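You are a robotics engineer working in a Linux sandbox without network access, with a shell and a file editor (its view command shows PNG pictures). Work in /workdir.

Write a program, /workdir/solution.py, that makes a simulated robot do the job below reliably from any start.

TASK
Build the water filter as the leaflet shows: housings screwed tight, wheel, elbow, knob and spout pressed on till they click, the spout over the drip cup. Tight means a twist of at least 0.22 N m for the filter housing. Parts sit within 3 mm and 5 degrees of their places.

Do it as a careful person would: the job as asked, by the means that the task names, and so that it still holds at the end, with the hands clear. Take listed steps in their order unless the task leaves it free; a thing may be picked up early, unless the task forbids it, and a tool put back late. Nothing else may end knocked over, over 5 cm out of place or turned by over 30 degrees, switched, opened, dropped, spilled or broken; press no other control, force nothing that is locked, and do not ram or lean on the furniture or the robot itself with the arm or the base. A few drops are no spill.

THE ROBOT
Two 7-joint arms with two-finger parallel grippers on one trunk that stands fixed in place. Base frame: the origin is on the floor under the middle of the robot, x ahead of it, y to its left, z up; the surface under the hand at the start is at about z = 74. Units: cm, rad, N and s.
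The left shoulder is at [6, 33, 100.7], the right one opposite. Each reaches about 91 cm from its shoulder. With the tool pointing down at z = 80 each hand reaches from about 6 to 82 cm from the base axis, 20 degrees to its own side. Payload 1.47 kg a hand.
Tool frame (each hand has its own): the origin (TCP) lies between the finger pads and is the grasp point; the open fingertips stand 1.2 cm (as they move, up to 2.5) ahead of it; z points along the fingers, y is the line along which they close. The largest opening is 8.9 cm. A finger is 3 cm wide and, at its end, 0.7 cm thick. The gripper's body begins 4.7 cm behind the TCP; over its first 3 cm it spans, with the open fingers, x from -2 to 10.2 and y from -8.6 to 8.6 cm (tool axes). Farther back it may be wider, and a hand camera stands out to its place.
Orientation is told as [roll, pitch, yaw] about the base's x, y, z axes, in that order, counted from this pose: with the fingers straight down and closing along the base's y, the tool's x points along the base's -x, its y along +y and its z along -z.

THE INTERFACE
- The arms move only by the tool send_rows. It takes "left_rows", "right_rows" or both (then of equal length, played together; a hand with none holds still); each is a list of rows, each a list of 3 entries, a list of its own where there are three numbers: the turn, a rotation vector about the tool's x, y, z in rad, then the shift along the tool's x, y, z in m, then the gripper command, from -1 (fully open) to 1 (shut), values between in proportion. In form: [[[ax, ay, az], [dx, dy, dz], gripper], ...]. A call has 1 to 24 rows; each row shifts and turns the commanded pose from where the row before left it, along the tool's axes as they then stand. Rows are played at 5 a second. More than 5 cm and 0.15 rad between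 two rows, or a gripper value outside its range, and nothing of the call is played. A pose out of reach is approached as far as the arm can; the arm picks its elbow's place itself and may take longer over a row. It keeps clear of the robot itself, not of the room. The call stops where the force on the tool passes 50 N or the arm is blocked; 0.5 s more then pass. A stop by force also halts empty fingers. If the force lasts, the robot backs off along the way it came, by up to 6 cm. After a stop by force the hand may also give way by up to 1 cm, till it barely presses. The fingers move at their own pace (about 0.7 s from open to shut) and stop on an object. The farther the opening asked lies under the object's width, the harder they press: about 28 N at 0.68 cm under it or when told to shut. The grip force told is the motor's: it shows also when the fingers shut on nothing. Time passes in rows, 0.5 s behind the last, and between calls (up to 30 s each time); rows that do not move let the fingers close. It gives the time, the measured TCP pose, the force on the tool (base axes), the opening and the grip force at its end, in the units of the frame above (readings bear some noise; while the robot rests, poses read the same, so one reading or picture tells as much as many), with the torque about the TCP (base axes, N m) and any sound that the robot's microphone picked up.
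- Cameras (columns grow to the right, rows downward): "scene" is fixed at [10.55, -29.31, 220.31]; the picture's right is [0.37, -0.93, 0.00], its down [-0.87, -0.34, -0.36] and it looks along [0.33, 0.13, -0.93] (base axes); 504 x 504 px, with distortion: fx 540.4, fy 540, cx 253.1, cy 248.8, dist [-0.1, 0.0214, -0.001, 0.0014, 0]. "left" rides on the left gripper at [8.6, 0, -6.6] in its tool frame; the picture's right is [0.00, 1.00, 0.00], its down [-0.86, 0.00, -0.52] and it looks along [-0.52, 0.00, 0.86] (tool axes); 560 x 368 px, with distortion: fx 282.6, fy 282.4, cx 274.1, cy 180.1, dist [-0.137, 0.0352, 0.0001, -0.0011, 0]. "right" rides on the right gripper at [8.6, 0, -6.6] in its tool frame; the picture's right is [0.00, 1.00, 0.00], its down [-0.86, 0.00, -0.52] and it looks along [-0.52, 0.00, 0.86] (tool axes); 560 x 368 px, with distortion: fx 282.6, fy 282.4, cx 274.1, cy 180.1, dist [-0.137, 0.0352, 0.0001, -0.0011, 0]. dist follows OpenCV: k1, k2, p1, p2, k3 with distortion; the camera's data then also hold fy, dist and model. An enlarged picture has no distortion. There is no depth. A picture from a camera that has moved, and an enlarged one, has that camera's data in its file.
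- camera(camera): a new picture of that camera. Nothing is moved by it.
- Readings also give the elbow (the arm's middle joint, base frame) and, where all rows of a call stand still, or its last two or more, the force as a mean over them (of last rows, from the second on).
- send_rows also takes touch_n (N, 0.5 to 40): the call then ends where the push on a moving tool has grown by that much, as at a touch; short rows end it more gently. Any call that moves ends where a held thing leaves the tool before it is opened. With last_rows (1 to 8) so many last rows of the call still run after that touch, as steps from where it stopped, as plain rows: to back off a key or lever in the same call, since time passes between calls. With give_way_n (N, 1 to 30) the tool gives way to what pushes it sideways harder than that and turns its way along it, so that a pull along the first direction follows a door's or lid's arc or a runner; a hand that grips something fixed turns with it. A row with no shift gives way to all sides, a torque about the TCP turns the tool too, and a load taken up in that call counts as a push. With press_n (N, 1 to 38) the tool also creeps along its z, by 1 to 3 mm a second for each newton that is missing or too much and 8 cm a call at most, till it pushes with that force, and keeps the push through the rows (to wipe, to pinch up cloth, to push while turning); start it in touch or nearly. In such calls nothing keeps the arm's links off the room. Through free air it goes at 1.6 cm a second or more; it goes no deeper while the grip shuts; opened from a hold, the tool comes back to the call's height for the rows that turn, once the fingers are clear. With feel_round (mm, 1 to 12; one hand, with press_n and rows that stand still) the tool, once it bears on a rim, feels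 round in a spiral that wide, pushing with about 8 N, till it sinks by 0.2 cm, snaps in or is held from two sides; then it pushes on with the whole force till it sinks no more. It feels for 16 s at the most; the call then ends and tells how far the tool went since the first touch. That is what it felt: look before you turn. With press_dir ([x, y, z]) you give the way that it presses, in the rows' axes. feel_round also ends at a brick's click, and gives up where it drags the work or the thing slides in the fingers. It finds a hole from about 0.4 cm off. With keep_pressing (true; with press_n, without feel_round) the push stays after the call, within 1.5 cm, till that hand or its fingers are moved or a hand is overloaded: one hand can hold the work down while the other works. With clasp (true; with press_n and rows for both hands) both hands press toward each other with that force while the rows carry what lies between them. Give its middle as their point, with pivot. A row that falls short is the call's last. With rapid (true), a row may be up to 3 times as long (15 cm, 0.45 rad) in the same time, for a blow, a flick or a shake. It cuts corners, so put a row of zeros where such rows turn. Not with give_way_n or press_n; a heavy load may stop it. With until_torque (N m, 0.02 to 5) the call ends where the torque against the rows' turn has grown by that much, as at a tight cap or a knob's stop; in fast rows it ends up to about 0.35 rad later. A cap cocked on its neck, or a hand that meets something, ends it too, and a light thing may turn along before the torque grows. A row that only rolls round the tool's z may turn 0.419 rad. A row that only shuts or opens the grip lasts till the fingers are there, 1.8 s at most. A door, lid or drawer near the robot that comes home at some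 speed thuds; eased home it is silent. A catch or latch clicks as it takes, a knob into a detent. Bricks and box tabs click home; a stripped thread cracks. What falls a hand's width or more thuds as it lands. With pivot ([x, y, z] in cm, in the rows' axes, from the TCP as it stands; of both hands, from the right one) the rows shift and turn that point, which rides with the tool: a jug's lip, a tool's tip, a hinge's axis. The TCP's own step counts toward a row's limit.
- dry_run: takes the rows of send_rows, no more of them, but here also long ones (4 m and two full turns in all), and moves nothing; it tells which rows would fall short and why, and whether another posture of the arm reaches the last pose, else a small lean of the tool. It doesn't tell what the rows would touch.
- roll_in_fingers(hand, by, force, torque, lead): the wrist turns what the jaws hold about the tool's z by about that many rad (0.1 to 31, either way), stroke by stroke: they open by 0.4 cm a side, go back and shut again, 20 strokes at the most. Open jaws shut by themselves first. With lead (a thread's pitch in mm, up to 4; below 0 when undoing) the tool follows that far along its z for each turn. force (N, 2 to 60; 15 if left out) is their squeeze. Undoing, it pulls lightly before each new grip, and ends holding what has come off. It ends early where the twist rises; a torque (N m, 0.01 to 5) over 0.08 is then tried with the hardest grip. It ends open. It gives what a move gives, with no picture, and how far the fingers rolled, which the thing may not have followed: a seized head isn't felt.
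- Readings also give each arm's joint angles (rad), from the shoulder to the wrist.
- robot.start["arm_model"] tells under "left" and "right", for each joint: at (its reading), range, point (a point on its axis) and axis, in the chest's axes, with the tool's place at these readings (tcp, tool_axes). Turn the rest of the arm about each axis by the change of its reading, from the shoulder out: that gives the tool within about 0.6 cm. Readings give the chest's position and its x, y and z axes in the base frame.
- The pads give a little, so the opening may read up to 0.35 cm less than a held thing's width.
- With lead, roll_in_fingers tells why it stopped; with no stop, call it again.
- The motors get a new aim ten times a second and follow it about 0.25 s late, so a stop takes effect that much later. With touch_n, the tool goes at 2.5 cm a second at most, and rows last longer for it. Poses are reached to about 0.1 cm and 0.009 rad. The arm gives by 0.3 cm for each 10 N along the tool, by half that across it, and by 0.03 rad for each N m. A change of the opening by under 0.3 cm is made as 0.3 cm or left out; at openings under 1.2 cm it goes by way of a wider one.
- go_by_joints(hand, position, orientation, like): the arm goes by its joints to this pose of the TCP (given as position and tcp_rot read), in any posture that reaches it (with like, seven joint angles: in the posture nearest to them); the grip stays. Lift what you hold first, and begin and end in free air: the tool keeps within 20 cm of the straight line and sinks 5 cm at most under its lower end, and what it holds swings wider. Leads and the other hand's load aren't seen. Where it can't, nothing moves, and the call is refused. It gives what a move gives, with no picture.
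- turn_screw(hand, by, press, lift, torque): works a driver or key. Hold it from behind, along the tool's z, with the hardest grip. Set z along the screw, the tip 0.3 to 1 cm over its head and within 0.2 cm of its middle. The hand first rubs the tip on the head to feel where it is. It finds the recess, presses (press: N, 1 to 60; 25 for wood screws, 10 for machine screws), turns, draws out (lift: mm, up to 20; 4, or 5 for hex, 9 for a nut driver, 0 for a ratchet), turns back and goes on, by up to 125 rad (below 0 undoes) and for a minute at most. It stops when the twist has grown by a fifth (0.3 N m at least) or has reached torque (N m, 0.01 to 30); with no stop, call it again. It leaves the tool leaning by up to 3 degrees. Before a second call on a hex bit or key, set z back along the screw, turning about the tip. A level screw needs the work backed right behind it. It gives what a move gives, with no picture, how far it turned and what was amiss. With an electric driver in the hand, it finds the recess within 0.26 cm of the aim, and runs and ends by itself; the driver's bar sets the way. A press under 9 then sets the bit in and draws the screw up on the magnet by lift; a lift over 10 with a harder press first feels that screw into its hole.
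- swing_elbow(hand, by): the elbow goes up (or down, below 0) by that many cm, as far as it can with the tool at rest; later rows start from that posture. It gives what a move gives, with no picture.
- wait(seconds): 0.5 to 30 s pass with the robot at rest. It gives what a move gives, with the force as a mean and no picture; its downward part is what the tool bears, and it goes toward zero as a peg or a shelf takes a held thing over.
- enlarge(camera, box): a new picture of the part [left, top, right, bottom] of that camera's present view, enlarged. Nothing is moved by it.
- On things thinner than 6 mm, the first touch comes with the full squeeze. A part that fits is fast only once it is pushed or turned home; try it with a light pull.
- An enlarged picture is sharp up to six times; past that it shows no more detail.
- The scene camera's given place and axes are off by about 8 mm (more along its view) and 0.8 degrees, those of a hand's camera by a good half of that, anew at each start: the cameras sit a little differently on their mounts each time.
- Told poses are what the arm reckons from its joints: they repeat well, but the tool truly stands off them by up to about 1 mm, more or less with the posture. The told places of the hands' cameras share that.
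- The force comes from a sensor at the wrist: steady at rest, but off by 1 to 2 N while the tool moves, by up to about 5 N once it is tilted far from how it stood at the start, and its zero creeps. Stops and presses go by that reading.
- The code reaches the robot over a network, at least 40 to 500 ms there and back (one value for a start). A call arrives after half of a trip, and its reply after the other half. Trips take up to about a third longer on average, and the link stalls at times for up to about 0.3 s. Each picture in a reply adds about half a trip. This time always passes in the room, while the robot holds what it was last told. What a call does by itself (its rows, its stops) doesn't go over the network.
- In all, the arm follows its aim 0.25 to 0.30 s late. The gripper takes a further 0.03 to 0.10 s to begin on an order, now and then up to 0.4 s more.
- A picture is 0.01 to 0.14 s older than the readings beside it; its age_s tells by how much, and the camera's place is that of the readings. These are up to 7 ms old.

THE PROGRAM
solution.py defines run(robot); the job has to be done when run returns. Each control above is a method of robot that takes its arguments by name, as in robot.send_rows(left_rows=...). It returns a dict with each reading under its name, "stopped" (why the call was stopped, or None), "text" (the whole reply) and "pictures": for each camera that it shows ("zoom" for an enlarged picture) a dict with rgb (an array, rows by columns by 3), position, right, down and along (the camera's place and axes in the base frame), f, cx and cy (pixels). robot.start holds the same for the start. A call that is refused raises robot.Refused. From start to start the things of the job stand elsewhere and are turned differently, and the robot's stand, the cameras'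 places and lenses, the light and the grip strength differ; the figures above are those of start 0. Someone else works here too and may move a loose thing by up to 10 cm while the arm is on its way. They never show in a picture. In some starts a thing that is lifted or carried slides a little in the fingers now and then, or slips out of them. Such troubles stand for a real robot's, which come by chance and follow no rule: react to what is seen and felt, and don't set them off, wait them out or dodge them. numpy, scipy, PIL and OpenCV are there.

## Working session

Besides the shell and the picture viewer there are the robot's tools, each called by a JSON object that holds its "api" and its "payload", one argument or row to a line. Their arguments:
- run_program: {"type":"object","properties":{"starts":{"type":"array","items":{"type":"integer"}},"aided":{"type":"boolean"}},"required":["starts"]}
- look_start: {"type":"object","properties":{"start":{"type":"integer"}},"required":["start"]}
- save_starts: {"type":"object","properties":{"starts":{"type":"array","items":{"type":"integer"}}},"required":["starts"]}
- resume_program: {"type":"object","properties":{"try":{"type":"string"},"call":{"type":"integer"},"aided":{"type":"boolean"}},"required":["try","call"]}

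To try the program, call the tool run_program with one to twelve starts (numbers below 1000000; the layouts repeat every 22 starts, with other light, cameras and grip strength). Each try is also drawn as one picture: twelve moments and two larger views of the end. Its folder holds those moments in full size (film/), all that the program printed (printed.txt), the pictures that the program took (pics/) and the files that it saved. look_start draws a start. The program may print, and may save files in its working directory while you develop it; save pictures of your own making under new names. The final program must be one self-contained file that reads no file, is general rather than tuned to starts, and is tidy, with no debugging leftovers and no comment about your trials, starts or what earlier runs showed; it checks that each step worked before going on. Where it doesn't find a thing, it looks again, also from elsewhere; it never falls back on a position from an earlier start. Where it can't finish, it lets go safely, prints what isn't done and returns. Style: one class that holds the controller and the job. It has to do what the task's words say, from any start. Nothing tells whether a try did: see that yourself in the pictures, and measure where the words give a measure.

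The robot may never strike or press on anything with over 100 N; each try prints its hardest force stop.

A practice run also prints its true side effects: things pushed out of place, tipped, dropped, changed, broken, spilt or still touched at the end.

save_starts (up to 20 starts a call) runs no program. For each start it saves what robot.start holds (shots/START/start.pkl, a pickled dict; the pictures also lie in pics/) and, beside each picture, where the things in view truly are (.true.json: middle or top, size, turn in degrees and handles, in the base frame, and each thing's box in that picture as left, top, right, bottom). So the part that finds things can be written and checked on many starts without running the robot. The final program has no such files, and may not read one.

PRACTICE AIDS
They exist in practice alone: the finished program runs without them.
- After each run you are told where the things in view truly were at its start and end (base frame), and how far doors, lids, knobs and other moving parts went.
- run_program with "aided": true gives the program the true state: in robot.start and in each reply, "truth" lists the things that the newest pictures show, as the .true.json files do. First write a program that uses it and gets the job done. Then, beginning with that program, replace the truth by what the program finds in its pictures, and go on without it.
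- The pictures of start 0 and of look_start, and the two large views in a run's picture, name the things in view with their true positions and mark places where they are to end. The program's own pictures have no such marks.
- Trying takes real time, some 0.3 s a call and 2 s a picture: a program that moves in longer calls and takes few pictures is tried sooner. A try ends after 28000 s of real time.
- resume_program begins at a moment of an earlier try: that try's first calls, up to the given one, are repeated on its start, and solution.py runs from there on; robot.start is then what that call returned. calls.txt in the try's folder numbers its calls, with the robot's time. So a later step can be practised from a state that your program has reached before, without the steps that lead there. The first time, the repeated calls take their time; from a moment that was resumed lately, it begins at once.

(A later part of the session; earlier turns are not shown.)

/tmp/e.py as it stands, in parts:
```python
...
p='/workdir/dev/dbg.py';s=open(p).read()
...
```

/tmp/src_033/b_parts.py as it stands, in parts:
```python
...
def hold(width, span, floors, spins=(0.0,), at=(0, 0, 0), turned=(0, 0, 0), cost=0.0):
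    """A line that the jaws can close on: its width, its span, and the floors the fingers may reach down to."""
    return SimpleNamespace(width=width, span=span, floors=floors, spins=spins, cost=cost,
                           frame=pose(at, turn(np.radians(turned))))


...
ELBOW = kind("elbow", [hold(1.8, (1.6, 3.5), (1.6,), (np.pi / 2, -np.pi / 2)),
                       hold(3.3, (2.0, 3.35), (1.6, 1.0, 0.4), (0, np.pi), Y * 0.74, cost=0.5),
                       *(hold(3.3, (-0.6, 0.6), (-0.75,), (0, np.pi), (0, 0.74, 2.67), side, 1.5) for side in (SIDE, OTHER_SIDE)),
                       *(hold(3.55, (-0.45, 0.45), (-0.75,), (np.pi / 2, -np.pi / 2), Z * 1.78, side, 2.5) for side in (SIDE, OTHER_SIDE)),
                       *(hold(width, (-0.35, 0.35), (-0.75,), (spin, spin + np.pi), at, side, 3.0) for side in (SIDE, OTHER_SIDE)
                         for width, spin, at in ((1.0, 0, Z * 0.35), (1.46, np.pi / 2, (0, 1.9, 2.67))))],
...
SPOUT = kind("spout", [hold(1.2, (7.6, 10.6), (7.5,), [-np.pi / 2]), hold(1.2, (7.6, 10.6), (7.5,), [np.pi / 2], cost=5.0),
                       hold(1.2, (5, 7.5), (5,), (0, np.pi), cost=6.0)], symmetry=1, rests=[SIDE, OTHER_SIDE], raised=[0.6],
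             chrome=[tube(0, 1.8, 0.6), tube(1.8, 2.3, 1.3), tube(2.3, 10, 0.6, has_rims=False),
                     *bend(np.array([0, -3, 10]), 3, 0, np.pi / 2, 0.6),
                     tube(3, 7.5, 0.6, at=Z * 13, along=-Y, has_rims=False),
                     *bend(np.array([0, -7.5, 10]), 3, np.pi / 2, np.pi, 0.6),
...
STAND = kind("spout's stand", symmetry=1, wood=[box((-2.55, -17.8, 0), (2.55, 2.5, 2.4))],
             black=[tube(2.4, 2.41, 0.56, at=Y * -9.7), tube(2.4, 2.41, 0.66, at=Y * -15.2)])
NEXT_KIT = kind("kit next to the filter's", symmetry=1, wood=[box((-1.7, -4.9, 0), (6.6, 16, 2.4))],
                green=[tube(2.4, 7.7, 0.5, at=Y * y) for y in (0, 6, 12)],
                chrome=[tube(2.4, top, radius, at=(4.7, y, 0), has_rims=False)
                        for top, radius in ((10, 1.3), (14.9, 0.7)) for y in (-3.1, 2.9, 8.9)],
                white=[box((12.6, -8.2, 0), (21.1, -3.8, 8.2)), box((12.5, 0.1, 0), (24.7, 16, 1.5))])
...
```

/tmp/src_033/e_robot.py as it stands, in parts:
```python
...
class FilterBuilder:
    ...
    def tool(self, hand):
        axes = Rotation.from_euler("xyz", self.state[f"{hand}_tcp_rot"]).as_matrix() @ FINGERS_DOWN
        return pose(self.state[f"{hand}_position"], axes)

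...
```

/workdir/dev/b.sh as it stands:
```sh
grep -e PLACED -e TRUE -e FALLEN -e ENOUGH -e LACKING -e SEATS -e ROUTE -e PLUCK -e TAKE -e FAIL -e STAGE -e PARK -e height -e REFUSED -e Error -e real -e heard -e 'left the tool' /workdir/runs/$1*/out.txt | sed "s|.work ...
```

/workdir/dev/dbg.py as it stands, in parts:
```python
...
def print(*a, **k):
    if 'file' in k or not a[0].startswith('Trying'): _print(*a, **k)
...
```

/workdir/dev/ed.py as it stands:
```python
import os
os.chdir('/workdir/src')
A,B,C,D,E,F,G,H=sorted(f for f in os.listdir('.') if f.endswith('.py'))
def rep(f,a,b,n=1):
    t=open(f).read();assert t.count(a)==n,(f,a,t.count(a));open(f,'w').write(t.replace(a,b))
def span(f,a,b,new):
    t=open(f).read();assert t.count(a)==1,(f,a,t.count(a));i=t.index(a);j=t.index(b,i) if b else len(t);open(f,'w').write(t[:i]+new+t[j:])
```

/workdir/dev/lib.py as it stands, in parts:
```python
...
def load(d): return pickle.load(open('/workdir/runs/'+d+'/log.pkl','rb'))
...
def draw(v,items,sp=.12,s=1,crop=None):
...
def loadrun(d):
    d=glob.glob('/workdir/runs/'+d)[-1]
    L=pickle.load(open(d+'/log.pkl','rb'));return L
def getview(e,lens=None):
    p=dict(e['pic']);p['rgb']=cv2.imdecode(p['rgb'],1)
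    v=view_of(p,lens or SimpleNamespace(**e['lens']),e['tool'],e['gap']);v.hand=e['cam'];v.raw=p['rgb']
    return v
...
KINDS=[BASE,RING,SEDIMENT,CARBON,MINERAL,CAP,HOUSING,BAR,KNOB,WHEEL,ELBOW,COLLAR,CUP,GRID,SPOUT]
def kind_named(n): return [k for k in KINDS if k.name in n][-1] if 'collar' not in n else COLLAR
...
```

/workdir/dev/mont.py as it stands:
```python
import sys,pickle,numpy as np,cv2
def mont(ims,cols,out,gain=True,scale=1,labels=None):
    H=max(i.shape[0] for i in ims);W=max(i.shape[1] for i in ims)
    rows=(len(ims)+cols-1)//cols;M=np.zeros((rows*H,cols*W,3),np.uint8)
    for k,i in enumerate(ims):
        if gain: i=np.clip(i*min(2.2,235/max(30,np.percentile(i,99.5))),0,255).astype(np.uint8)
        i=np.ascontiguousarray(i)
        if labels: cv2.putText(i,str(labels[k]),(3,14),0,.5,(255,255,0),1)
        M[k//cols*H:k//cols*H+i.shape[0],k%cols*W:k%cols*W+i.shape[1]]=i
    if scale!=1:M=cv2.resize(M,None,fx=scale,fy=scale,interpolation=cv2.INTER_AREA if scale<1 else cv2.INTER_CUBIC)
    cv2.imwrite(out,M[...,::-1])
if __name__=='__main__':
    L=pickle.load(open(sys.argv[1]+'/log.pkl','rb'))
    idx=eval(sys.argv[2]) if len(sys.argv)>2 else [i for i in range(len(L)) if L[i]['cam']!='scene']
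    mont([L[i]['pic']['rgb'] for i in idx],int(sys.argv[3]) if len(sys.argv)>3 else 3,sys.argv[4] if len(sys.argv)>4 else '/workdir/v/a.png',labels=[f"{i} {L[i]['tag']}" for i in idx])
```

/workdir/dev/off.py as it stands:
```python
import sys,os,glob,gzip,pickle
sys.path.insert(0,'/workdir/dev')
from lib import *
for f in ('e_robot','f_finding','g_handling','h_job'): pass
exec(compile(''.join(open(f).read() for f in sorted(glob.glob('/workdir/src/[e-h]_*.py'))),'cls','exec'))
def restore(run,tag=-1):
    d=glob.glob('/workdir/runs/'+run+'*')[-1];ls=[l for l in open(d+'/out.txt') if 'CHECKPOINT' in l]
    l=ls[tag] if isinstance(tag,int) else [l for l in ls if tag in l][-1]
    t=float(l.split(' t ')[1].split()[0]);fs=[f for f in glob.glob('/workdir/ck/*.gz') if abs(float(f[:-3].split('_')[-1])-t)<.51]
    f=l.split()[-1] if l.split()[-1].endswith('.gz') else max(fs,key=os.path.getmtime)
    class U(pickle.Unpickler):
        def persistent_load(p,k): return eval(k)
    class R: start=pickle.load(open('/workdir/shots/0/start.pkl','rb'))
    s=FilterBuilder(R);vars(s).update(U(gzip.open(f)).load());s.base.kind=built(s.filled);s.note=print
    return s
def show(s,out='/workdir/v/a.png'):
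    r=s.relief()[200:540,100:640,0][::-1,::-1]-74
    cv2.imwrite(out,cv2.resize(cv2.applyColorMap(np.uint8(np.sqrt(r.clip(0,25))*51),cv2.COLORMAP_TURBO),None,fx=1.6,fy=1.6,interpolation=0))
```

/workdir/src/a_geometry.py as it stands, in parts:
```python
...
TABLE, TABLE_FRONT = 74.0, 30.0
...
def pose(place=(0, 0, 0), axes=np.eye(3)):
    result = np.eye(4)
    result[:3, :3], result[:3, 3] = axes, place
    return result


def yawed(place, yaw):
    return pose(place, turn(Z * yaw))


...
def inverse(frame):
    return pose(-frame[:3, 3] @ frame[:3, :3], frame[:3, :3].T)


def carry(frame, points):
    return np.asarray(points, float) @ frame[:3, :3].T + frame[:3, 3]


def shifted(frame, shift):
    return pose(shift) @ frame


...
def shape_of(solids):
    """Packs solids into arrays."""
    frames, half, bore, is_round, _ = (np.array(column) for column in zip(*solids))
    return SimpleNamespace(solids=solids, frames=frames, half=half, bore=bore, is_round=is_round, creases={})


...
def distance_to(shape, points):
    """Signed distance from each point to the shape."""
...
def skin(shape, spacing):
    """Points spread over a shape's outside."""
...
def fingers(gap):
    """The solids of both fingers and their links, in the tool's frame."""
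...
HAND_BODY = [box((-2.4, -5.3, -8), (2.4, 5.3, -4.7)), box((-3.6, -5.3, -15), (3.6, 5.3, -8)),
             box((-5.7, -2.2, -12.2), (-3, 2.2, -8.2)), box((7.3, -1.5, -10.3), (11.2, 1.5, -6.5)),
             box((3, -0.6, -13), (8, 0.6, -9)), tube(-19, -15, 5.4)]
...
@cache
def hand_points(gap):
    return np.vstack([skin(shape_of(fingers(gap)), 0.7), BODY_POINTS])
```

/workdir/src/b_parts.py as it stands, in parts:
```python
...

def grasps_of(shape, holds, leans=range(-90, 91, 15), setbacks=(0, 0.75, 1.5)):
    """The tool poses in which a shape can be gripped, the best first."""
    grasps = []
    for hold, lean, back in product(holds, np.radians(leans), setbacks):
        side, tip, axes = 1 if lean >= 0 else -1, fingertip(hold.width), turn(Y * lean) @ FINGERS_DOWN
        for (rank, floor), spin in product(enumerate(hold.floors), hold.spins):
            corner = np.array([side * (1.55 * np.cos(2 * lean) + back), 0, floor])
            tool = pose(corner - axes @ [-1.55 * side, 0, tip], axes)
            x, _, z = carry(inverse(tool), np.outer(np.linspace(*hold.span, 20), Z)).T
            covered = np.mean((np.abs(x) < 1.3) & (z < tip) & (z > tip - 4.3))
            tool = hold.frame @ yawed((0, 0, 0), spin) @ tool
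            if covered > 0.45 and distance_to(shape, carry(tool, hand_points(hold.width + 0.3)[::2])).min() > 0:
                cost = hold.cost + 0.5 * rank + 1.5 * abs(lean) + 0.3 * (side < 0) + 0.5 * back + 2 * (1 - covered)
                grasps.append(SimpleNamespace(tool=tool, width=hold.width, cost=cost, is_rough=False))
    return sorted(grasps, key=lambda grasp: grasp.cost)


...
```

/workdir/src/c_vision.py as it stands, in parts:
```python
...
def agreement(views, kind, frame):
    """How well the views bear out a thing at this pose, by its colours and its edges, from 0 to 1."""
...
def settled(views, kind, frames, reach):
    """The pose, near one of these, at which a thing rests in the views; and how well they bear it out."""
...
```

```bash
cd /workdir; sed -n 455,490p runs/033_start28/out.txt | cut -c1-330
```

```text
    load [-0.33 -0.01  0.55] [0.   0.01 0.  ] 0.72
    off [ 0.04  0.02 -1.02]
224 send l {'touch_n': 8} p [65.56  7.01 88.21] F [ 0.5 -0.4  0.3] M [0.06 0.06 0.03] g 1.37 26.9 
225 send l {'touch_n': 5} p [65.53  7.09 87.27] F [0.5 0.1 0.6] M [0.01 0.03 0.02] g 1.37 26.9 stopped in row 9 (left hand): TOUCH
    height [ 0.   -0.01  0.29]
226 send l  p [65.53  7.09 87.27] F [0.3 0.1 0.4] M [-0.01  0.04  0.03] g 3.76 0.1 
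227 send l {'touch_n': 6} p [65.52  7.11 94.25] F [0.4 0.  0.4] M [-0.01  0.05  0.03] g 3.76 0.0 
228 pic 63 left
    refit base [ 0.01 -0.02  0.  ] 0.84
    refit cartridge cap [ 0.02 -0.17 -0.09] 0.83
    PLACED cartridge cap [-10.66   0.62   8.91] tilt 0.1 yaw -0.0 0.83
    TRUE [-10.7    0.55  10.1 ] z [ 9.  11.2] tilt 0 yaw 304.0
    SEATED cartridge cap
229 send r  p [ 30.99 -35.51 101.66] F [ 0.3 -0.1  0. ] M [0.03 0.03 0.  ] g 8.87 0.0 
    CHECKPOINT cartridge cap call 229 t 448.0 /workdir/ck/66_7_94_31_-36_102_448.gz
    TAKE cartridge cap right cost 0.1 lean 0 w 1.38 [ 51.55 -26.97  74.  ]
230 send r  p [ 30.99 -35.51 101.66] F [ 0.3 -0.1 -0.1] M [0.03 0.03 0.  ] g 3.8 0.0 
    route left 120
231 go_b l  p [ 51.27  25.91 105.49] F [ 0.3 -0.1  0.3] M [0.02 0.05 0.02] g 3.76 0.1 
232 go_b l  p [ 31.03  35.5  101.69] F [ 0.3 -0.2  0.5] M [0.03 0.04 0.03] g 3.76 0.0 
    route right 70
233 go_b r  p [ 51.58 -26.94  84.74] F [ 0.2 -0.2  0. ] M [0.05 0.01 0.01] g 3.8 0.1 
234 pic 64 right
    refit cartridge cap [-0.07  0.38  0.  ] 0.78
235 send r {'touch_n': 12} p [ 51.45 -26.61  81.26] F [0.3 0.  0.1] M [0.01 0.04 0.01] g 3.8 0.0 
236 send r {'touch_n': 6} p [ 51.49 -26.55  77.7 ] F [ 0.3 -0.1  0. ] M [0.03 0.04 0.01] g 3.8 0.0 
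237 send r  p [ 51.48 -26.57  77.78] F [0.4 0.3 1.8] M [-0.01  0.    0.01] g 1.41 26.9 
238 send r {'touch_n': 15} p [ 51.46 -26.6   84.73] F [ 0.5 -0.1 -0.1] M [0.03 0.07 0.01] g 1.41 26.5 
    route right 109
239 go_b r  p [ 53.43 -24.43  86.09] F [ 0.1  0.5 -0.3] M [-0.03  0.03  0.01] g 0.0 21.3 stopped (right hand): the held thing left the tool
    FAILURE the right arm was stopped on its way
240 send r  p [ 53.41 -24.57  86.06] F [ 0.2  0.  -0.2] M [0.03 0.03 0.  ] g 2.2 0.0 
241 send r {'touch_n': 15} p [ 53.35 -24.58  93.01] F [ 0.6 -0.1 -0.3] M [0.03 0.07 0.  ] g 2.2 0.0 
    route right 17
242 go_b r  p [ 53.44 -27.11  98.8 ] F [0.5 0.  0. ] M [0.02 0.06 0.  ] g 2.2 0.1 
243 pic 65 right
```

```bash
cd /workdir; grep -n -B12 -A3 'FALLEN elbow' runs/033_start28/out.txt | head -40 | cut -c1-220; cat dev/pv.py; python - <<'E'
import pickle
L=pickle.load(open('/workdir/runs/033_start28/log.pkl','rb'))
for t in L['truth']:
    if any(k in t['name'] for k in ('elbow','spout','stand','block')):print(t)
E
```

```text
125-    refit carbon cartridge [-0.02 -0.03  0.  ] 0.87
126-    refit drip grid [-0.04 -0.09  0.  ] 0.77
127-    refit spout collar [-0.2   0.04  0.  ] 0.75
128-    refit spout [0.05 0.02 0.  ] 0.65
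129-    found elbow (78.1 -34.9 74.9) up 0.0 s 0.38
130-    route right 82
131-61 go_b r  p [ 70.06 -29.88  83.63] F [-0.1 -1.2  0.7] M [0.18 0.03 0.11] g 8.87 0.0 
132-62 pic 25 right
133-    route right 61
134-63 go_b r  p [ 67.24 -29.47  90.29] F [ 0.  -0.9  0.3] M [0.14 0.   0.05] g 8.87 0.0 
135-64 go_b r  p [ 73.61 -28.42  84.15] F [ 0.  -0.7  0.2] M [0.11 0.   0.04] g 8.87 0.0 
136-65 pic 26 right
137:    FALLEN elbow [ 75.63 -35.62  75.64] tilt 87.0 0.67 flat False reach 3
138-    TRUE
139-    SURVEYED
140-66 send r  p [ 73.62 -28.46  84.19] F [ 0.  -1.   0.5] M [0.15 0.01 0.04] g 8.87 0.1 
--
738-368 go_b l  p [78.34 33.94 96.57] F [0.4 0.5 0.5] M [-0.08  0.09 -0.02] g 6.16 0.1 
739-369 pic 93 left
740-    refit base [-0.05 -0.05  0.  ] 0.77
741-    refit knob [ 0.09 -0.11  0.  ] 0.27
742-    refit wheel [-0.07 -0.15  0.  ] 0.58
743-    refit drip grid [ 0.01 -0.31  0.  ] 0.71
744-    refit spout collar [-0.15 -0.06  0.  ] 0.74
745-    refit elbow [ 0.03  0.06 -0.38] 0.23
746-    FALLEN filter housing [88.95 26.39 76.75] tilt 90.0 0.72 flat True reach 14
747-    TRUE ([89.9, 22.2, 76.7], 91) ([89.0, 26.5, 76.7], 90) ([65.4, 7.3, 82.7], 0)
748-    FALLEN knob [92.22 25.21 75.17] tilt 90.0 0.01 flat True reach 14
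749-    TRUE
750:    FALLEN elbow [82.24 13.31 76.12] tilt 61.0 0.45 flat False reach 14
751-    TRUE
752-    found knob
753-    found filter housing (83.8 25.2 76.8) up 0.0 s 0.72
--
757-371 pic 94 left
758-    route left 33
759-372 go_b l  p [81.78 26.41 90.58] F [0.5 0.6 0.4] M [-0.1   0.08 -0.06] g 6.16 0.1 
760-373 pic 95 left
761-    FALLEN filter housing [88.98 26.43 76.75] tilt 90.0 0.73 flat True reach 3
762-    TRUE ([89.9, 22.2, 76.7], 91) ([89.0, 26.5, 76.7], 90) ([65.4, 7.3, 82.7], 0)
from lib import *
d=sorted(glob.glob('/workdir/runs/'+sys.argv[1]+'*'))[-1];L=pickle.load(open(d+'/log.pkl','rb'))['pics']
idx=eval(sys.argv[2]);cols=int(sys.argv[3]) if len(sys.argv)>3 else 3;mode=sys.argv[4] if len(sys.argv)>4 else ''
ims=[]
for i in idx:
    e=L[i]
    if e['tool'] is None or 'dist' not in e['pic'] or 'r' in mode: im=cv2.imdecode(e['pic']['rgb'],1)
    else:
        v=getview(e);items=[(STAND.shape if 'stand' in n else NEXT_KIT.shape if 'next' in n else kind_named(n).shape,f) for n,f in e['things']];v.blockers=items;im=draw(v,items,.25)
    if 'c' in mode: im=cv2.resize(im[90:350,135:415],None,fx=2,fy=2,interpolation=cv2.INTER_CUBIC)
    ims.append(im)
mont(ims,cols,'/workdir/v/a.png',labels=[i%len(L) for i in idx])
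{'name': 'spout collar', 'centre': [74.9, -18.0, 75.0], 'size': [3.5, 3.5, 2.0], 'yaw': 73.0, 'tilt': 0, 'foot_top_z': [74.0, 75.9]}
```

```bash
cd /workdir/dev; python pv.py 033_start28 "[25,26,1,2]" 2 r
```

```text
(no output)
```

View /workdir/v/a.png

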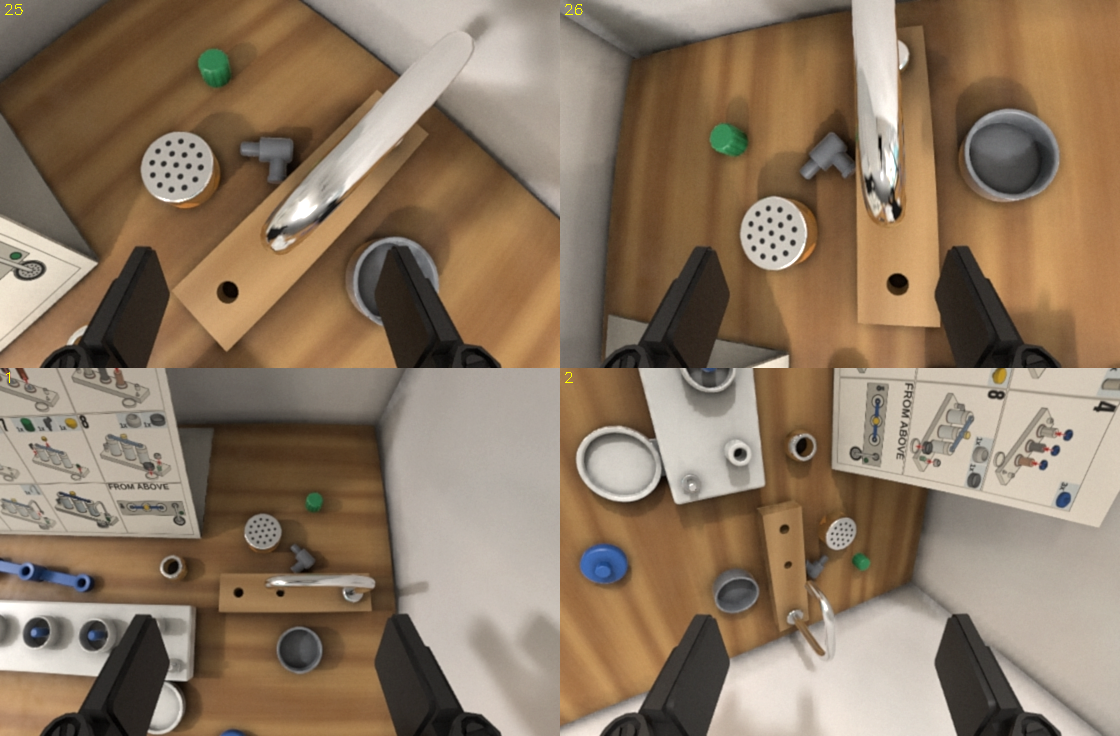

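```bash
cd /workdir/dev; ls ../runs/033_start28 ../runs/033_start28/pics | head -20; cat > t23.py <<'E'
from off import *
L=loadrun('033_start28')['pics']
vs=[getview(L[i]) for i in (25,26)]
th=[(n,f) for n,f in L[27]['things']]
f=[f for n,f in th if n=='elbow'][0];print(f)
bl=[(STAND.shape if 'stand' in n else NEXT_KIT.shape if 'next' in n else kind_named(n).shape,g) for n,g in L[26]['things'] if n!='elbow']
for v in vs:v.blockers=bl
fl=max((settled(vs,ELBOW,[shifted(yawed((0,0,0),y)@r@pose(-ELBOW.middle*0),(0,0,0)) for y in [yy]],1.) for r in ELBOW.rests for yy in [0] if 0),key=lambda p:p[1],default=None)
c=carry(f,ELBOW.middle);best=[]
for r in ELBOW.rests:
  for y in np.arange(0,6.28,.3):
    g=yawed((0,0,0),y)@r;g=shifted(g,np.r_[(c-carry(g,ELBOW.middle))[:2],TABLE])
    best.append(settled(vs,ELBOW,[g],1.25))
g,s=max(best,key=lambda p:p[1]);print(g,s,agreement(vs,ELBOW,f))
mont([draw(v,[(ELBOW.shape,h)],.12,5,(380,380)) for h in (f,g) for v in vs],4,'/workdir/v/a.png')
E
python t23.py
```

```text
../runs/033_start28:
calls.txt
film
film.png
log.pkl
out.txt
pics
printed.txt
solution.py

../runs/033_start28/pics:
000_left.json
000_left.png
000_right.json
000_right.png
000_scene.json
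000_scene.png
005_right.json
005_right.png
007_right.json
[[  0.052  -0.645  -0.763  77.72 ]
 [  0.016   0.764  -0.645 -34.655]
 [  0.999   0.022   0.05   75.51 ]
 [  0.      0.      0.      1.   ]]
[[  0.     -0.678  -0.735  77.914]
 [  0.      0.735  -0.678 -34.752]
 [  1.      0.      0.     74.895]
 [  0.      0.      0.      1.   ]] 0.6423758167208132 0.6712287591732725
```

View /workdir/v/a.png

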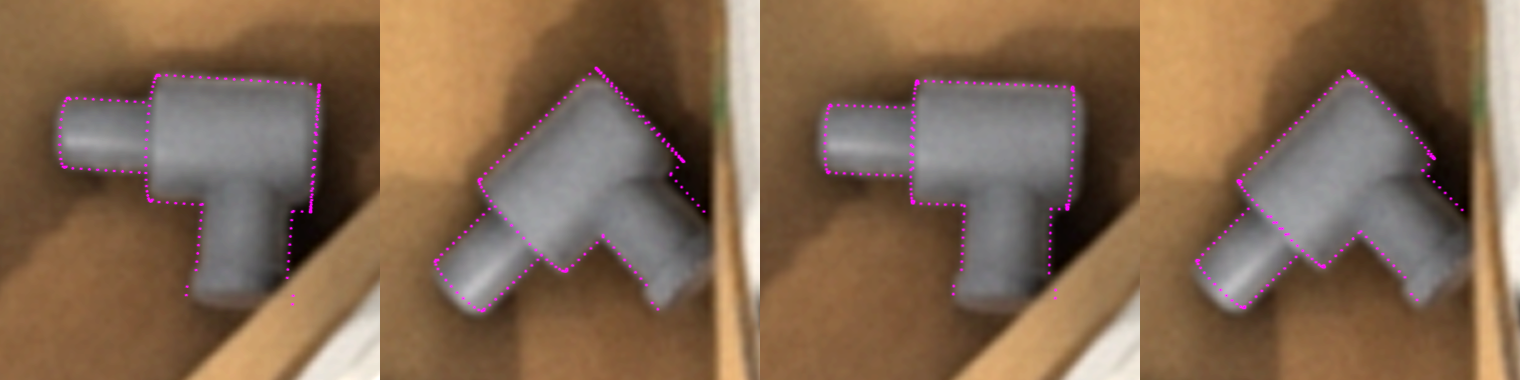

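```bash
cd /workdir; sh dev/b.sh 033_start39 170 | grep -v -e height | tail -42; echo; sh dev/b.sh 033_start40 170 | grep -v -e height | head -50
```

```text
 FALLEN wheel [80.6 -43.18 75.36] tilt 0.0 0.79 flat True reach 3
 TRUE
 PARK 13.0 7
 TAKE spout right cost 1.8 lean 45 w 1.2 [73.92 -48.14 74.6 ]
 FAILURE the fingers met something on their way to the spout
 FALLEN spout [75.25 -53.44 78.07] tilt 148.0 0.38 flat False reach 14
 TRUE ([37.1, -13.6, 75.0], 0)
 FALLEN spout [73.73 -44.48 83.28] tilt 0.0 0.72 flat True reach 3
 TRUE ([37.1, -13.6, 75.0], 0)
 PARK 8.4 9
 TAKE spout right cost 1.8 lean 45 w 1.2 [73.67 -47.89 74.6 ]
 FAILURE the fingers met something on their way to the spout
 FALLEN spout [73.78 -44.45 83.28] tilt 0.0 0.71 flat True reach 14
 TRUE ([37.1, -13.6, 75.0], 0)
 FALLEN spout [73.78 -44.52 83.28] tilt 0.0 0.73 flat True reach 3
 TRUE ([37.1, -13.6, 75.0], 0)
 PARK 8.4 9
 TAKE spout right cost 1.8 lean 45 w 1.2 [73.71 -47.93 74.6 ]
 FAILURE the fingers met something on their way to the spout
 FALLEN spout [73.73 -44.48 83.28] tilt 0.0 0.71 flat True reach 14
 TRUE ([37.1, -13.6, 75.0], 0)
 FALLEN spout [73.77 -44.51 83.28] tilt 0.0 0.72 flat True reach 3
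 TRUE ([37.1, -13.6, 75.0], 0)
 PARK 8.4 9
 TAKE spout right cost 1.8 lean 45 w 1.2 [73.71 -47.92 74.6 ]
 FAILURE the fingers met something on their way to the spout
 FALLEN spout [73.56 -53.66 78.21] tilt 156.0 0.36 flat False reach 14
 TRUE ([37.1, -13.6, 75.0], 0)
 FALLEN spout [73.86 -44.43 83.28] tilt 0.0 0.72 flat True reach 3
 TRUE ([37.1, -13.6, 75.0], 0)
 PARK 8.5 9
 TAKE spout right cost 1.8 lean 45 w 1.2 [73.89 -47.84 74.6 ]
 FAILURE the fingers met something on their way to the spout
 FALLEN spout [73.75 -44.47 83.28] tilt 0.0 0.68 flat True reach 14
 TRUE ([37.1, -13.6, 75.0], 0)
 FALLEN spout [73.76 -44.47 83.28] tilt 0.0 0.74 flat True reach 3
 TRUE ([37.1, -13.6, 75.0], 0)
 PARK 8.4 9
 TAKE spout right cost 1.8 lean 45 w 1.2 [73.7 -47.88 74.6 ]
 FAILURE the fingers met something on their way to the spout
 ENOUGH
 real 1170 s, cpu 193 s, sim 1466 s

 ROUTE right 21357
 FALLEN elbow [70.44 55.83 76.13] tilt 144.0 0.55 flat False reach 3
 TRUE
 TAKE sealing ring left cost 0.1 lean 0 w 0.98 [49.58 27.19 75.2 ]
 FAILURE the sealing ring does not go into its place
 FALLEN sealing ring [66.01 -2.64 77.87] tilt 27.0 0.87 flat False reach 14
 TRUE ([65.9, -2.6, 78.1], 24) ([51.6, 19.9, 75.4], 0) ([53.5, 12.7, 75.4], 0)
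 FALLEN sealing ring [65.99 -2.49 78.03] tilt 31.0 0.88 flat False reach 3
 TRUE ([65.9, -2.6, 78.1], 24) ([51.6, 19.9, 75.4], 0) ([53.5, 12.7, 75.4], 0)
 PLUCK sealing ring 7.4
 TAKE sealing ring left cost 7.4 lean 0 w 5.3 [65.89 -2.48 77.86]
126 send l {'touch_n': 15} p [65.95 -2.78 82.51] F [-0.1 -0.1 -0.4] M [0.03 0.01 -0.01] g 0.0 22.4 stopped in row 3 (left hand): the held thing left the tool
 FAILURE the sealing ring did not come up
 FALLEN sealing ring [67.32 -3.11 77.97] tilt 24.0 0.81 flat False reach 14
 TRUE ([67.2, -3.2, 78.1], 23) ([51.6, 19.9, 75.4], 0) ([53.5, 12.7, 75.4], 0)
 FALLEN sealing ring [67.3 -3.01 78.01] tilt 18.0 0.81 flat False reach 3
 TRUE ([67.2, -3.2, 78.1], 23) ([51.6, 19.9, 75.4], 0) ([53.5, 12.7, 75.4], 0)
 PLUCK sealing ring 7.7
 TAKE sealing ring right cost 7.7 lean 0 w 5.6 [67.25 -2.99 77.82]
147 send r {'touch_n': 15} p [67.31 -3.1 81.43] F [0.5 0.4 0.3] M [-0.07 0.07 0.01] g 0.55 0.1 stopped in row 2 (right hand): the held thing left the tool
 FAILURE the sealing ring did not come up
 FALLEN sealing ring [66.91 -2.95 78.16] tilt 24.0 0.84 flat False reach 14
 TRUE ([66.7, -3.0, 78.2], 24) ([51.6, 19.9, 75.4], 0) ([53.5, 12.7, 75.4], 0)
 FALLEN elbow [66.49 -4.91 77.64] tilt 57.0 0.19 flat False reach 14
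 TRUE
 FALLEN sealing ring [66.95 -2.9 78.22] tilt 24.0 0.85 flat False reach 3
 TRUE ([66.7, -3.0, 78.2], 24) ([51.6, 19.9, 75.4], 0) ([53.5, 12.7, 75.4], 0)
 FALLEN elbow [85.78 -39.13 74.89] tilt 90.0 0.04 flat True reach 3
 TRUE
 FALLEN elbow [90.72 -34.52 76.15] tilt 38.0 0.12 flat False reach 3
 TRUE
 FALLEN elbow [90.09 -33.55 77.02] tilt 35.0 0.17 flat False reach 3
 TRUE
 FALLEN elbow [75.57 -35.17 74.89] tilt 90.0 0.57 flat True reach 3
 TRUE
 PLUCK sealing ring 7.7
 TAKE sealing ring right cost 7.7 lean 0 w 5.6 [66.82 -2.84 77.55]
203 send r {'touch_n': 15} p [66.73 -2.74 83.31] F [0.1 -0.5 0. ] M [0.06 0. 0.01] g 0.0 22.5 stopped in row 3 (right hand): the held thing left the tool
 FAILURE the sealing ring did not come up
 FALLEN sealing ring [67.91 -0.83 78.14] tilt 22.0 0.81 flat False reach 14
 TRUE ([67.7, -0.9, 78.1], 23) ([51.6, 19.9, 75.4], 0) ([53.5, 12.7, 75.4], 0)
 FALLEN sealing ring [67.91 -0.81 78.1 ] tilt 22.0 0.85 flat False reach 3
 TRUE ([67.7, -0.9, 78.1], 23) ([51.6, 19.9, 75.4], 0) ([53.5, 12.7, 75.4], 0)
 PLUCK sealing ring 7.6
 TAKE sealing ring right cost 7.6 lean 17 w 5.5 [67.86 -0.86 77.92]
222 send r {'touch_n': 15} p [68.14 -1.67 81.98] F [0.2 0.2 -0.2] M [-0.04 0.03 0.02] g 0.0 22.6 stopped in row 2 (right hand): the held thing left the tool
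 FAILURE the sealing ring did not come up
 FALLEN sealing ring [67.46 -0.56 78.17] tilt 23.0 0.8 flat False reach 14
 TRUE ([67.2, -0.6, 78.1], 23) ([51.6, 19.9, 75.4], 0) ([53.5, 12.7, 75.4], 0)
 FALLEN sealing ring [67.53 -0.56 78.15] tilt 23.0 0.86 flat False reach 3
```

```bash
cd /workdir; grep -A12 'PLUCK sealing' runs/033_start40/out.txt | cut -c1-200 | head -48; sh dev/b.sh 033_start39 170 | grep -v -e height -e TRUE| grep -B8 -A8 'no hand'
```

```text
    PLUCK sealing ring 7.4
    TAKE sealing ring left cost 7.4 lean 0 w 5.3 [65.89 -2.48 77.86]
120 send l  p [62.11  2.86 89.11] F [0.2 0.  0. ] M [-0.02  0.03  0.  ] g 7.67 0.1 
    route left 81
121 go_b l  p [65.98 -2.5  86.62] F [0.3 0.  0.2] M [0.   0.06 0.  ] g 7.67 0.2 
122 pic 42 left
    refit sealing ring [ 0.02 -0.3   0.  ] 0.69
123 send l {'touch_n': 12} p [66.08 -2.81 83.2 ] F [0.2 0.3 0.1] M [-0.05  0.04  0.01] g 7.72 0.0 
124 send l {'touch_n': 6} p [66.01 -2.78 79.66] F [0.2 0.3 0.2] M [-0.04  0.05  0.  ] g 7.67 0.0 
125 send l  p [65.98 -2.79 79.59] F [0.2 0.3 0. ] M [-0.03  0.04  0.  ] g 5.55 28.0 
126 send l {'touch_n': 15} p [65.95 -2.78 82.51] F [-0.1 -0.1 -0.4] M [ 0.03  0.01 -0.01] g 0.0 22.4 stopped in row 3 (left hand): the held thing left the tool
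    FAILURE the sealing ring did not come up
127 send l  p [65.94 -2.78 82.55] F [ 0.1  0.1 -0.1] M [-0.02  0.02  0.  ] g 6.33 0.0 
--
    PLUCK sealing ring 7.7
    TAKE sealing ring right cost 7.7 lean 0 w 5.6 [67.25 -2.99 77.82]
139 send r  p [ 30.99 -35.54 101.63] F [0.4 0.1 0.2] M [-0.03  0.05  0.01] g 8.0 0.1 
    route left 99
140 go_b l  p [ 30.95  35.55 101.65] F [0.2 0.4 0.1] M [-0.06  0.06 -0.01] g 6.33 0.1 
    route right 136
141 go_b r  p [ 54.02 -24.44 103.71] F [ 0.2 -0.3  0. ] M [0.04 0.03 0.  ] g 8.0 0.1 
142 go_b r  p [67.33 -3.14 86.65] F [0.2 0.  0.6] M [-0.01  0.03  0.01] g 8.0 0.0 
143 pic 48 right
    refit sealing ring [ 0.03 -0.06  0.  ] 0.89
144 send r {'touch_n': 12} p [67.33 -2.93 82.93] F [ 0.4 -0.2  0.1] M [0.02 0.06 0.01] g 8.0 0.1 
145 send r {'touch_n': 6} p [67.33 -3.05 79.65] F [-0.1  0.   0.8] M [-0.02 -0.02  0.  ] g 8.0 0.0 
146 send r  p [67.33 -3.07 79.65] F [0.1 0.  0.7] M [-0.02  0.01  0.01] g 5.6 28.2 
--
    PLUCK sealing ring 7.7
    TAKE sealing ring right cost 7.7 lean 0 w 5.6 [66.82 -2.84 77.55]
197 send r  p [ 71.78 -30.16  85.26] F [-0.3  0.6  0.5] M [-0.06 -0.01  0.  ] g 8.05 0.0 
    route right 52
198 go_b r  p [66.93 -2.8  86.34] F [-0.2 -0.3  0.3] M [ 0.05 -0.04  0.01] g 8.07 0.1 
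199 pic 71 right
    refit sealing ring [-0.18  0.07  0.  ] 0.9
200 send r {'touch_n': 12} p [66.68 -2.84 82.75] F [0.4 0.1 0.1] M [-0.02  0.06  0.01] g 8.05 0.2 
201 send r {'touch_n': 6} p [66.75 -2.91 79.19] F [0.2 0.  0.2] M [0.   0.02 0.01] g 8.05 0.0 
202 send r  p [66.74 -2.89 79.31] F [ 0.1 -0.5  1.7] M [-0.05  0.02  0.02] g 5.55 27.7 
203 send r {'touch_n': 15} p [66.73 -2.74 83.31] F [ 0.1 -0.5  0. ] M [0.06 0.   0.01] g 0.0 22.5 stopped in row 3 (right hand): the held thing left the tool
    FAILURE the sealing ring did not come up
204 send r  p [66.7  -2.76 83.31] F [ 0.2  0.  -0.1] M [-0.01  0.01  0.  ] g 6.33 0.1 
--
    PLUCK sealing ring 7.6
    TAKE sealing ring right cost 7.6 lean 17 w 5.5 [67.86 -0.86 77.92]
216 send r  p [61.26  0.3  89.3 ] F [-0.5  0.4 -0.4] M [-0.09 -0.09  0.  ] g 7.92 0.1 
    route right 54
217 go_b r  p [68.87 -2.19 86.86] F [ 0.5 -0.2  0. ] M [0.   0.05 0.02] g 7.92 0.1 
218 pic 77 right
 TAKE elbow left cost 2.4 lean 15 w 3.3 [65.44 -5.84 88.31]
487 send l {'press_n': 16} p [66.18 8.28 81.48] F [-9.3 4.9 17.5] M [-0.01 0.34 -0.1 ] g 3.33 23.7 heard: snap heard: snap
 PLACED elbow [-16.24 0.59 3.01] tilt 0.1 yaw -1.1 0.61
 PARK 13.5 9
 TAKE spout right cost 1.8 lean 45 w 1.2 [73.93 -48.06 74.6 ]
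 FAILURE the fingers met something on their way to the spout
 FALLEN spout [76.41 -53.53 78.37] tilt 139.0 0.35 flat False reach 14
 FALLEN spout [73.87 -44.46 83.28] tilt 0.0 0.73 flat True reach 3
 FAILURE no hand can get at the wheel
 FALLEN wheel [80.67 -43.15 75.36] tilt 0.0 0.77 flat True reach 14
 FALLEN wheel [80.6 -43.18 75.36] tilt 0.0 0.79 flat True reach 3
 PARK 13.0 7
 TAKE spout right cost 1.8 lean 45 w 1.2 [73.92 -48.14 74.6 ]
 FAILURE the fingers met something on their way to the spout
 FALLEN spout [75.25 -53.44 78.07] tilt 148.0 0.38 flat False reach 14
 FALLEN spout [73.73 -44.48 83.28] tilt 0.0 0.72 flat True reach 3
 PARK 8.4 9
```

```bash
cd /workdir/dev; cat > t24.py <<'E'
import time;t=time.time()
from lib import *
print('import',time.time()-t)
for k in KINDS[1:]:print(k.name,len(k.grasps),end='; ')
print()
for g in SPOUT.grasps:print(round(g.cost,2),g.tool[:3,3].round(1),'z',g.tool[:3,2].round(2),'y',g.tool[:3,1].round(1))
E
python t24.py > /tmp/o1; cat > e5.py <<'E'
from ed import *
rep(A,'''@cache
def hand_points(gap):''','''@cache
def hand_shape(gap):
    return shape_of(fingers(gap) + HAND_BODY)


@cache
def hand_points(gap):''')
rep(B,'''            if covered > 0.45 and distance_to(shape, carry(tool, hand_points(hold.width + 0.3)[::2])).min() > 0:
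''','''            if covered > 0.45 and clears(shape, tool, hold.width + 0.3):
''')
rep(B,'''def grasps_of(shape, holds,''','''def clears(shape, tool, gap):
    """Whether the hand, at this pose in a shape's frame, stays off the shape."""
    distances = distance_to(hand_shape(gap), carry(inverse(tool), shape.skin[:500]))
    return distances.min() > 0


def grasps_of(shape, holds,''')
rep(B,'''    distances = distance_to(hand_shape(gap), carry(inverse(tool), shape.skin[:500]))
    return distances.min() > 0
''','''    return distance_to(hand_shape(gap), carry(inverse(tool), shape.skin[:500])).min() > 0
''')
E
python e5.py; python t24.py > /tmp/o2; head -2 /tmp/o1; wc -l /tmp/o1; cat /tmp/o2
```

```text
import 1.4138782024383545
sealing ring 2; sediment cartridge 64; carbon cartridge 64; mineral cartridge 64; cartridge cap 74; filter housing 94; top bar 152; knob 56; wheel 120; elbow 540; spout collar 42; drip cup 52; drip grid 68; spout 109; 
111 /tmp/o1
import 2.078453779220581
sealing ring 2; sediment cartridge 64; carbon cartridge 64; mineral cartridge 64; cartridge cap 74; filter housing 92; top bar 150; knob 56; wheel 120; elbow 538; spout collar 42; drip cup 52; drip grid 68; spout 90; 
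0.0 [ 0.  0. 10.] z [ 0.  0. -1.] y [1. 0. 0.]
0.38 [ 0.  -0.7 10. ] z [ 0.  0. -1.] y [1. 0. 0.]
0.59 [ 0.  -0.5 10.3] z [-0.    0.26 -0.97] y [1. 0. 0.]
0.89 [-0.   0.5 10.3] z [ 0.   -0.26 -0.97] y [1. 0. 0.]
1.07 [ 0.  -1.2 10.3] z [-0.    0.26 -0.97] y [1. 0. 0.]
1.37 [-0.   1.2 10.3] z [ 0.   -0.26 -0.97] y [1. 0. 0.]
1.39 [-0.   0.7 10.4] z [ 0.   -0.5  -0.87] y [1. 0. 0.]
1.68 [-0.   0.7 10.4] z [ 0.   -0.71 -0.71] y [1. 0. 0.]
2.06 [-0.   1.4 10.4] z [ 0.   -0.5  -0.87] y [1. 0. 0.]
2.35 [-0.   1.4 10.4] z [ 0.   -0.71 -0.71] y [1. 0. 0.]
2.37 [-0.   0.6 10.1] z [ 0.   -0.87 -0.5 ] y [1. 0. 0.]
2.45 [-0.   1.4 10.1] z [ 0.   -0.87 -0.5 ] y [1. 0. 0.]
2.66 [-0.   0.7  9.6] z [ 0.   -0.97 -0.26] y [1. 0. 0.]
2.94 [-0.   1.4  9.6] z [ 0.   -0.97 -0.26] y [1. 0. 0.]
2.96 [-0.   0.9  9. ] z [ 0. -1. -0.] y [1. 0. 0.]
3.33 [-0.   1.7  9. ] z [ 0. -1. -0.] y [1. 0. 0.]
3.61 [-0.   2.2  9.6] z [ 0.   -0.97 -0.26] y [1. 0. 0.]
3.62 [-0.   2.1 10.1] z [ 0.   -0.87 -0.5 ] y [1. 0. 0.]
3.71 [-0.   2.4  9. ] z [ 0. -1. -0.] y [1. 0. 0.]
5.0 [ 0.  0. 10.] z [ 0.  0. -1.] y [-1.  0.  0.]
5.38 [ 0.   0.7 10. ] z [ 0.  0. -1.] y [-1.  0.  0.]
5.59 [ 0.   0.5 10.3] z [-0.   -0.26 -0.97] y [-1.  0.  0.]
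5.89 [-0.  -0.5 10.3] z [ 0.    0.26 -0.97] y [-1.  0.  0.]
6.07 [ 0.   1.2 10.3] z [-0.   -0.26 -0.97] y [-1.  0.  0.]
6.09 [ 0.   0.7 10.4] z [-0.   -0.5  -0.87] y [-1.  0.  0.]
6.37 [-0.  -1.2 10.3] z [ 0.    0.26 -0.97] y [-1.  0.  0.]
6.38 [ 0.   0.7 10.4] z [-0.   -0.71 -0.71] y [-1.  0.  0.]
6.76 [ 0.   1.4 10.4] z [-0.   -0.5  -0.87] y [-1.  0.  0.]
7.05 [ 0.   1.4 10.4] z [-0.   -0.71 -0.71] y [-1.  0.  0.]
7.07 [ 0.   0.6 10.1] z [-0.   -0.87 -0.5 ] y [-1.  0.  0.]
7.15 [ 0.   1.4 10.1] z [-0.   -0.87 -0.5 ] y [-1.  0.  0.]
7.19 [0.7 0.  7.9] z [-0.5   0.   -0.87] y [0. 1. 0.]
7.19 [-0.7  0.   7.9] z [ 0.5  -0.   -0.87] y [-0. -1.  0.]
7.36 [0.  0.7 9.6] z [-0.   -0.97 -0.26] y [-1.  0.  0.]
7.48 [0.7 0.  7.9] z [-0.71  0.   -0.71] y [0. 1. 0.]
7.48 [-0.7  0.   7.9] z [ 0.71 -0.   -0.71] y [-0. -1.  0.]
7.49 [-0.7  0.   7.9] z [ 0.5   0.   -0.87] y [0. 1. 0.]
7.49 [ 0.7 -0.   7.9] z [-0.5   0.   -0.87] y [-0. -1.  0.]
7.64 [0.  1.4 9.6] z [-0.   -0.97 -0.26] y [-1.  0.  0.]
7.66 [0.  0.9 9. ] z [-0. -1. -0.] y [-1.  0.  0.]
7.78 [-0.7  0.   7.9] z [ 0.71  0.   -0.71] y [0. 1. 0.]
7.78 [ 0.7 -0.   7.9] z [-0.71  0.   -0.71] y [-0. -1.  0.]
7.86 [1.4 0.  7.9] z [-0.5   0.   -0.87] y [0. 1. 0.]
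7.86 [-1.4  0.   7.9] z [ 0.5  -0.   -0.87] y [-0. -1.  0.]
8.03 [0.  1.7 9. ] z [-0. -1. -0.] y [-1.  0.  0.]
8.15 [1.4 0.  7.9] z [-0.71  0.   -0.71] y [0. 1. 0.]
8.15 [-1.4  0.   7.9] z [ 0.71 -0.   -0.71] y [-0. -1.  0.]
8.16 [-1.4  0.   7.9] z [ 0.5   0.   -0.87] y [0. 1. 0.]
8.16 [ 1.4 -0.   7.9] z [-0.5   0.   -0.87] y [-0. -1.  0.]
8.17 [0.6 0.  7.6] z [-0.87  0.   -0.5 ] y [0. 1. 0.]
8.17 [-0.6  0.   7.6] z [ 0.87 -0.   -0.5 ] y [-0. -1.  0.]
8.25 [1.4 0.  7.6] z [-0.87  0.   -0.5 ] y [0. 1. 0.]
8.25 [-1.4  0.   7.6] z [ 0.87 -0.   -0.5 ] y [-0. -1.  0.]
8.31 [0.  2.2 9.6] z [-0.   -0.97 -0.26] y [-1.  0.  0.]
8.32 [ 0.   2.1 10.1] z [-0.   -0.87 -0.5 ] y [-1.  0.  0.]
8.41 [0.  2.4 9. ] z [-0. -1. -0.] y [-1.  0.  0.]
8.45 [-1.4  0.   7.9] z [ 0.71  0.   -0.71] y [0. 1. 0.]
8.45 [ 1.4 -0.   7.9] z [-0.71  0.   -0.71] y [-0. -1.  0.]
8.46 [0.7 0.  7.1] z [-0.97  0.   -0.26] y [0. 1. 0.]
8.46 [-0.7  0.   7.1] z [ 0.97 -0.   -0.26] y [-0. -1.  0.]
8.47 [-0.6  0.   7.6] z [ 0.87  0.   -0.5 ] y [0. 1. 0.]
8.47 [ 0.6 -0.   7.6] z [-0.87  0.   -0.5 ] y [-0. -1.  0.]
8.55 [-1.4  0.   7.6] z [ 0.87  0.   -0.5 ] y [0. 1. 0.]
8.55 [ 1.4 -0.   7.6] z [-0.87  0.   -0.5 ] y [-0. -1.  0.]
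8.56 [0.9 0.  6.6] z [-1.  0. -0.] y [0. 1. 0.]
8.56 [-0.9  0.   6.6] z [ 1. -0. -0.] y [-0. -1.  0.]
8.74 [1.4 0.  7.1] z [-0.97  0.   -0.26] y [0. 1. 0.]
8.74 [-1.4  0.   7.1] z [ 0.97 -0.   -0.26] y [-0. -1.  0.]
8.76 [-0.7  0.   7.1] z [ 0.97  0.   -0.26] y [0. 1. 0.]
8.76 [ 0.7 -0.   7.1] z [-0.97  0.   -0.26] y [-0. -1.  0.]
8.86 [-0.9  0.   6.6] z [ 1.  0. -0.] y [0. 1. 0.]
8.86 [ 0.9 -0.   6.6] z [-1.  0. -0.] y [-0. -1.  0.]
8.93 [1.7 0.  6.6] z [-1.  0. -0.] y [0. 1. 0.]
8.93 [-1.7  0.   6.6] z [ 1. -0. -0.] y [-0. -1.  0.]
9.04 [-1.4  0.   7.1] z [ 0.97  0.   -0.26] y [0. 1. 0.]
9.04 [ 1.4 -0.   7.1] z [-0.97  0.   -0.26] y [-0. -1.  0.]
9.21 [2.2 0.  7.1] z [-0.97  0.   -0.26] y [0. 1. 0.]
9.21 [-2.2  0.   7.1] z [ 0.97 -0.   -0.26] y [-0. -1.  0.]
9.23 [-1.7  0.   6.6] z [ 1.  0. -0.] y [0. 1. 0.]
9.23 [ 1.7 -0.   6.6] z [-1.  0. -0.] y [-0. -1.  0.]
9.31 [2.4 0.  6.6] z [-1.  0. -0.] y [0. 1. 0.]
9.31 [-2.4  0.   6.6] z [ 1. -0. -0.] y [-0. -1.  0.]
9.32 [2.1 0.  7.6] z [-0.87  0.   -0.5 ] y [0. 1. 0.]
9.32 [-2.1  0.   7.6] z [ 0.87 -0.   -0.5 ] y [-0. -1.  0.]
9.51 [-2.2  0.   7.1] z [ 0.97  0.   -0.26] y [0. 1. 0.]
9.51 [ 2.2 -0.   7.1] z [-0.97  0.   -0.26] y [-0. -1.  0.]
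9.61 [-2.4  0.   6.6] z [ 1.  0. -0.] y [0. 1. 0.]
9.61 [ 2.4 -0.   6.6] z [-1.  0. -0.] y [-0. -1.  0.]
9.62 [-2.1  0.   7.6] z [ 0.87  0.   -0.5 ] y [0. 1. 0.]
9.62 [ 2.1 -0.   7.6] z [-0.87  0.   -0.5 ] y [-0. -1.  0.]
```

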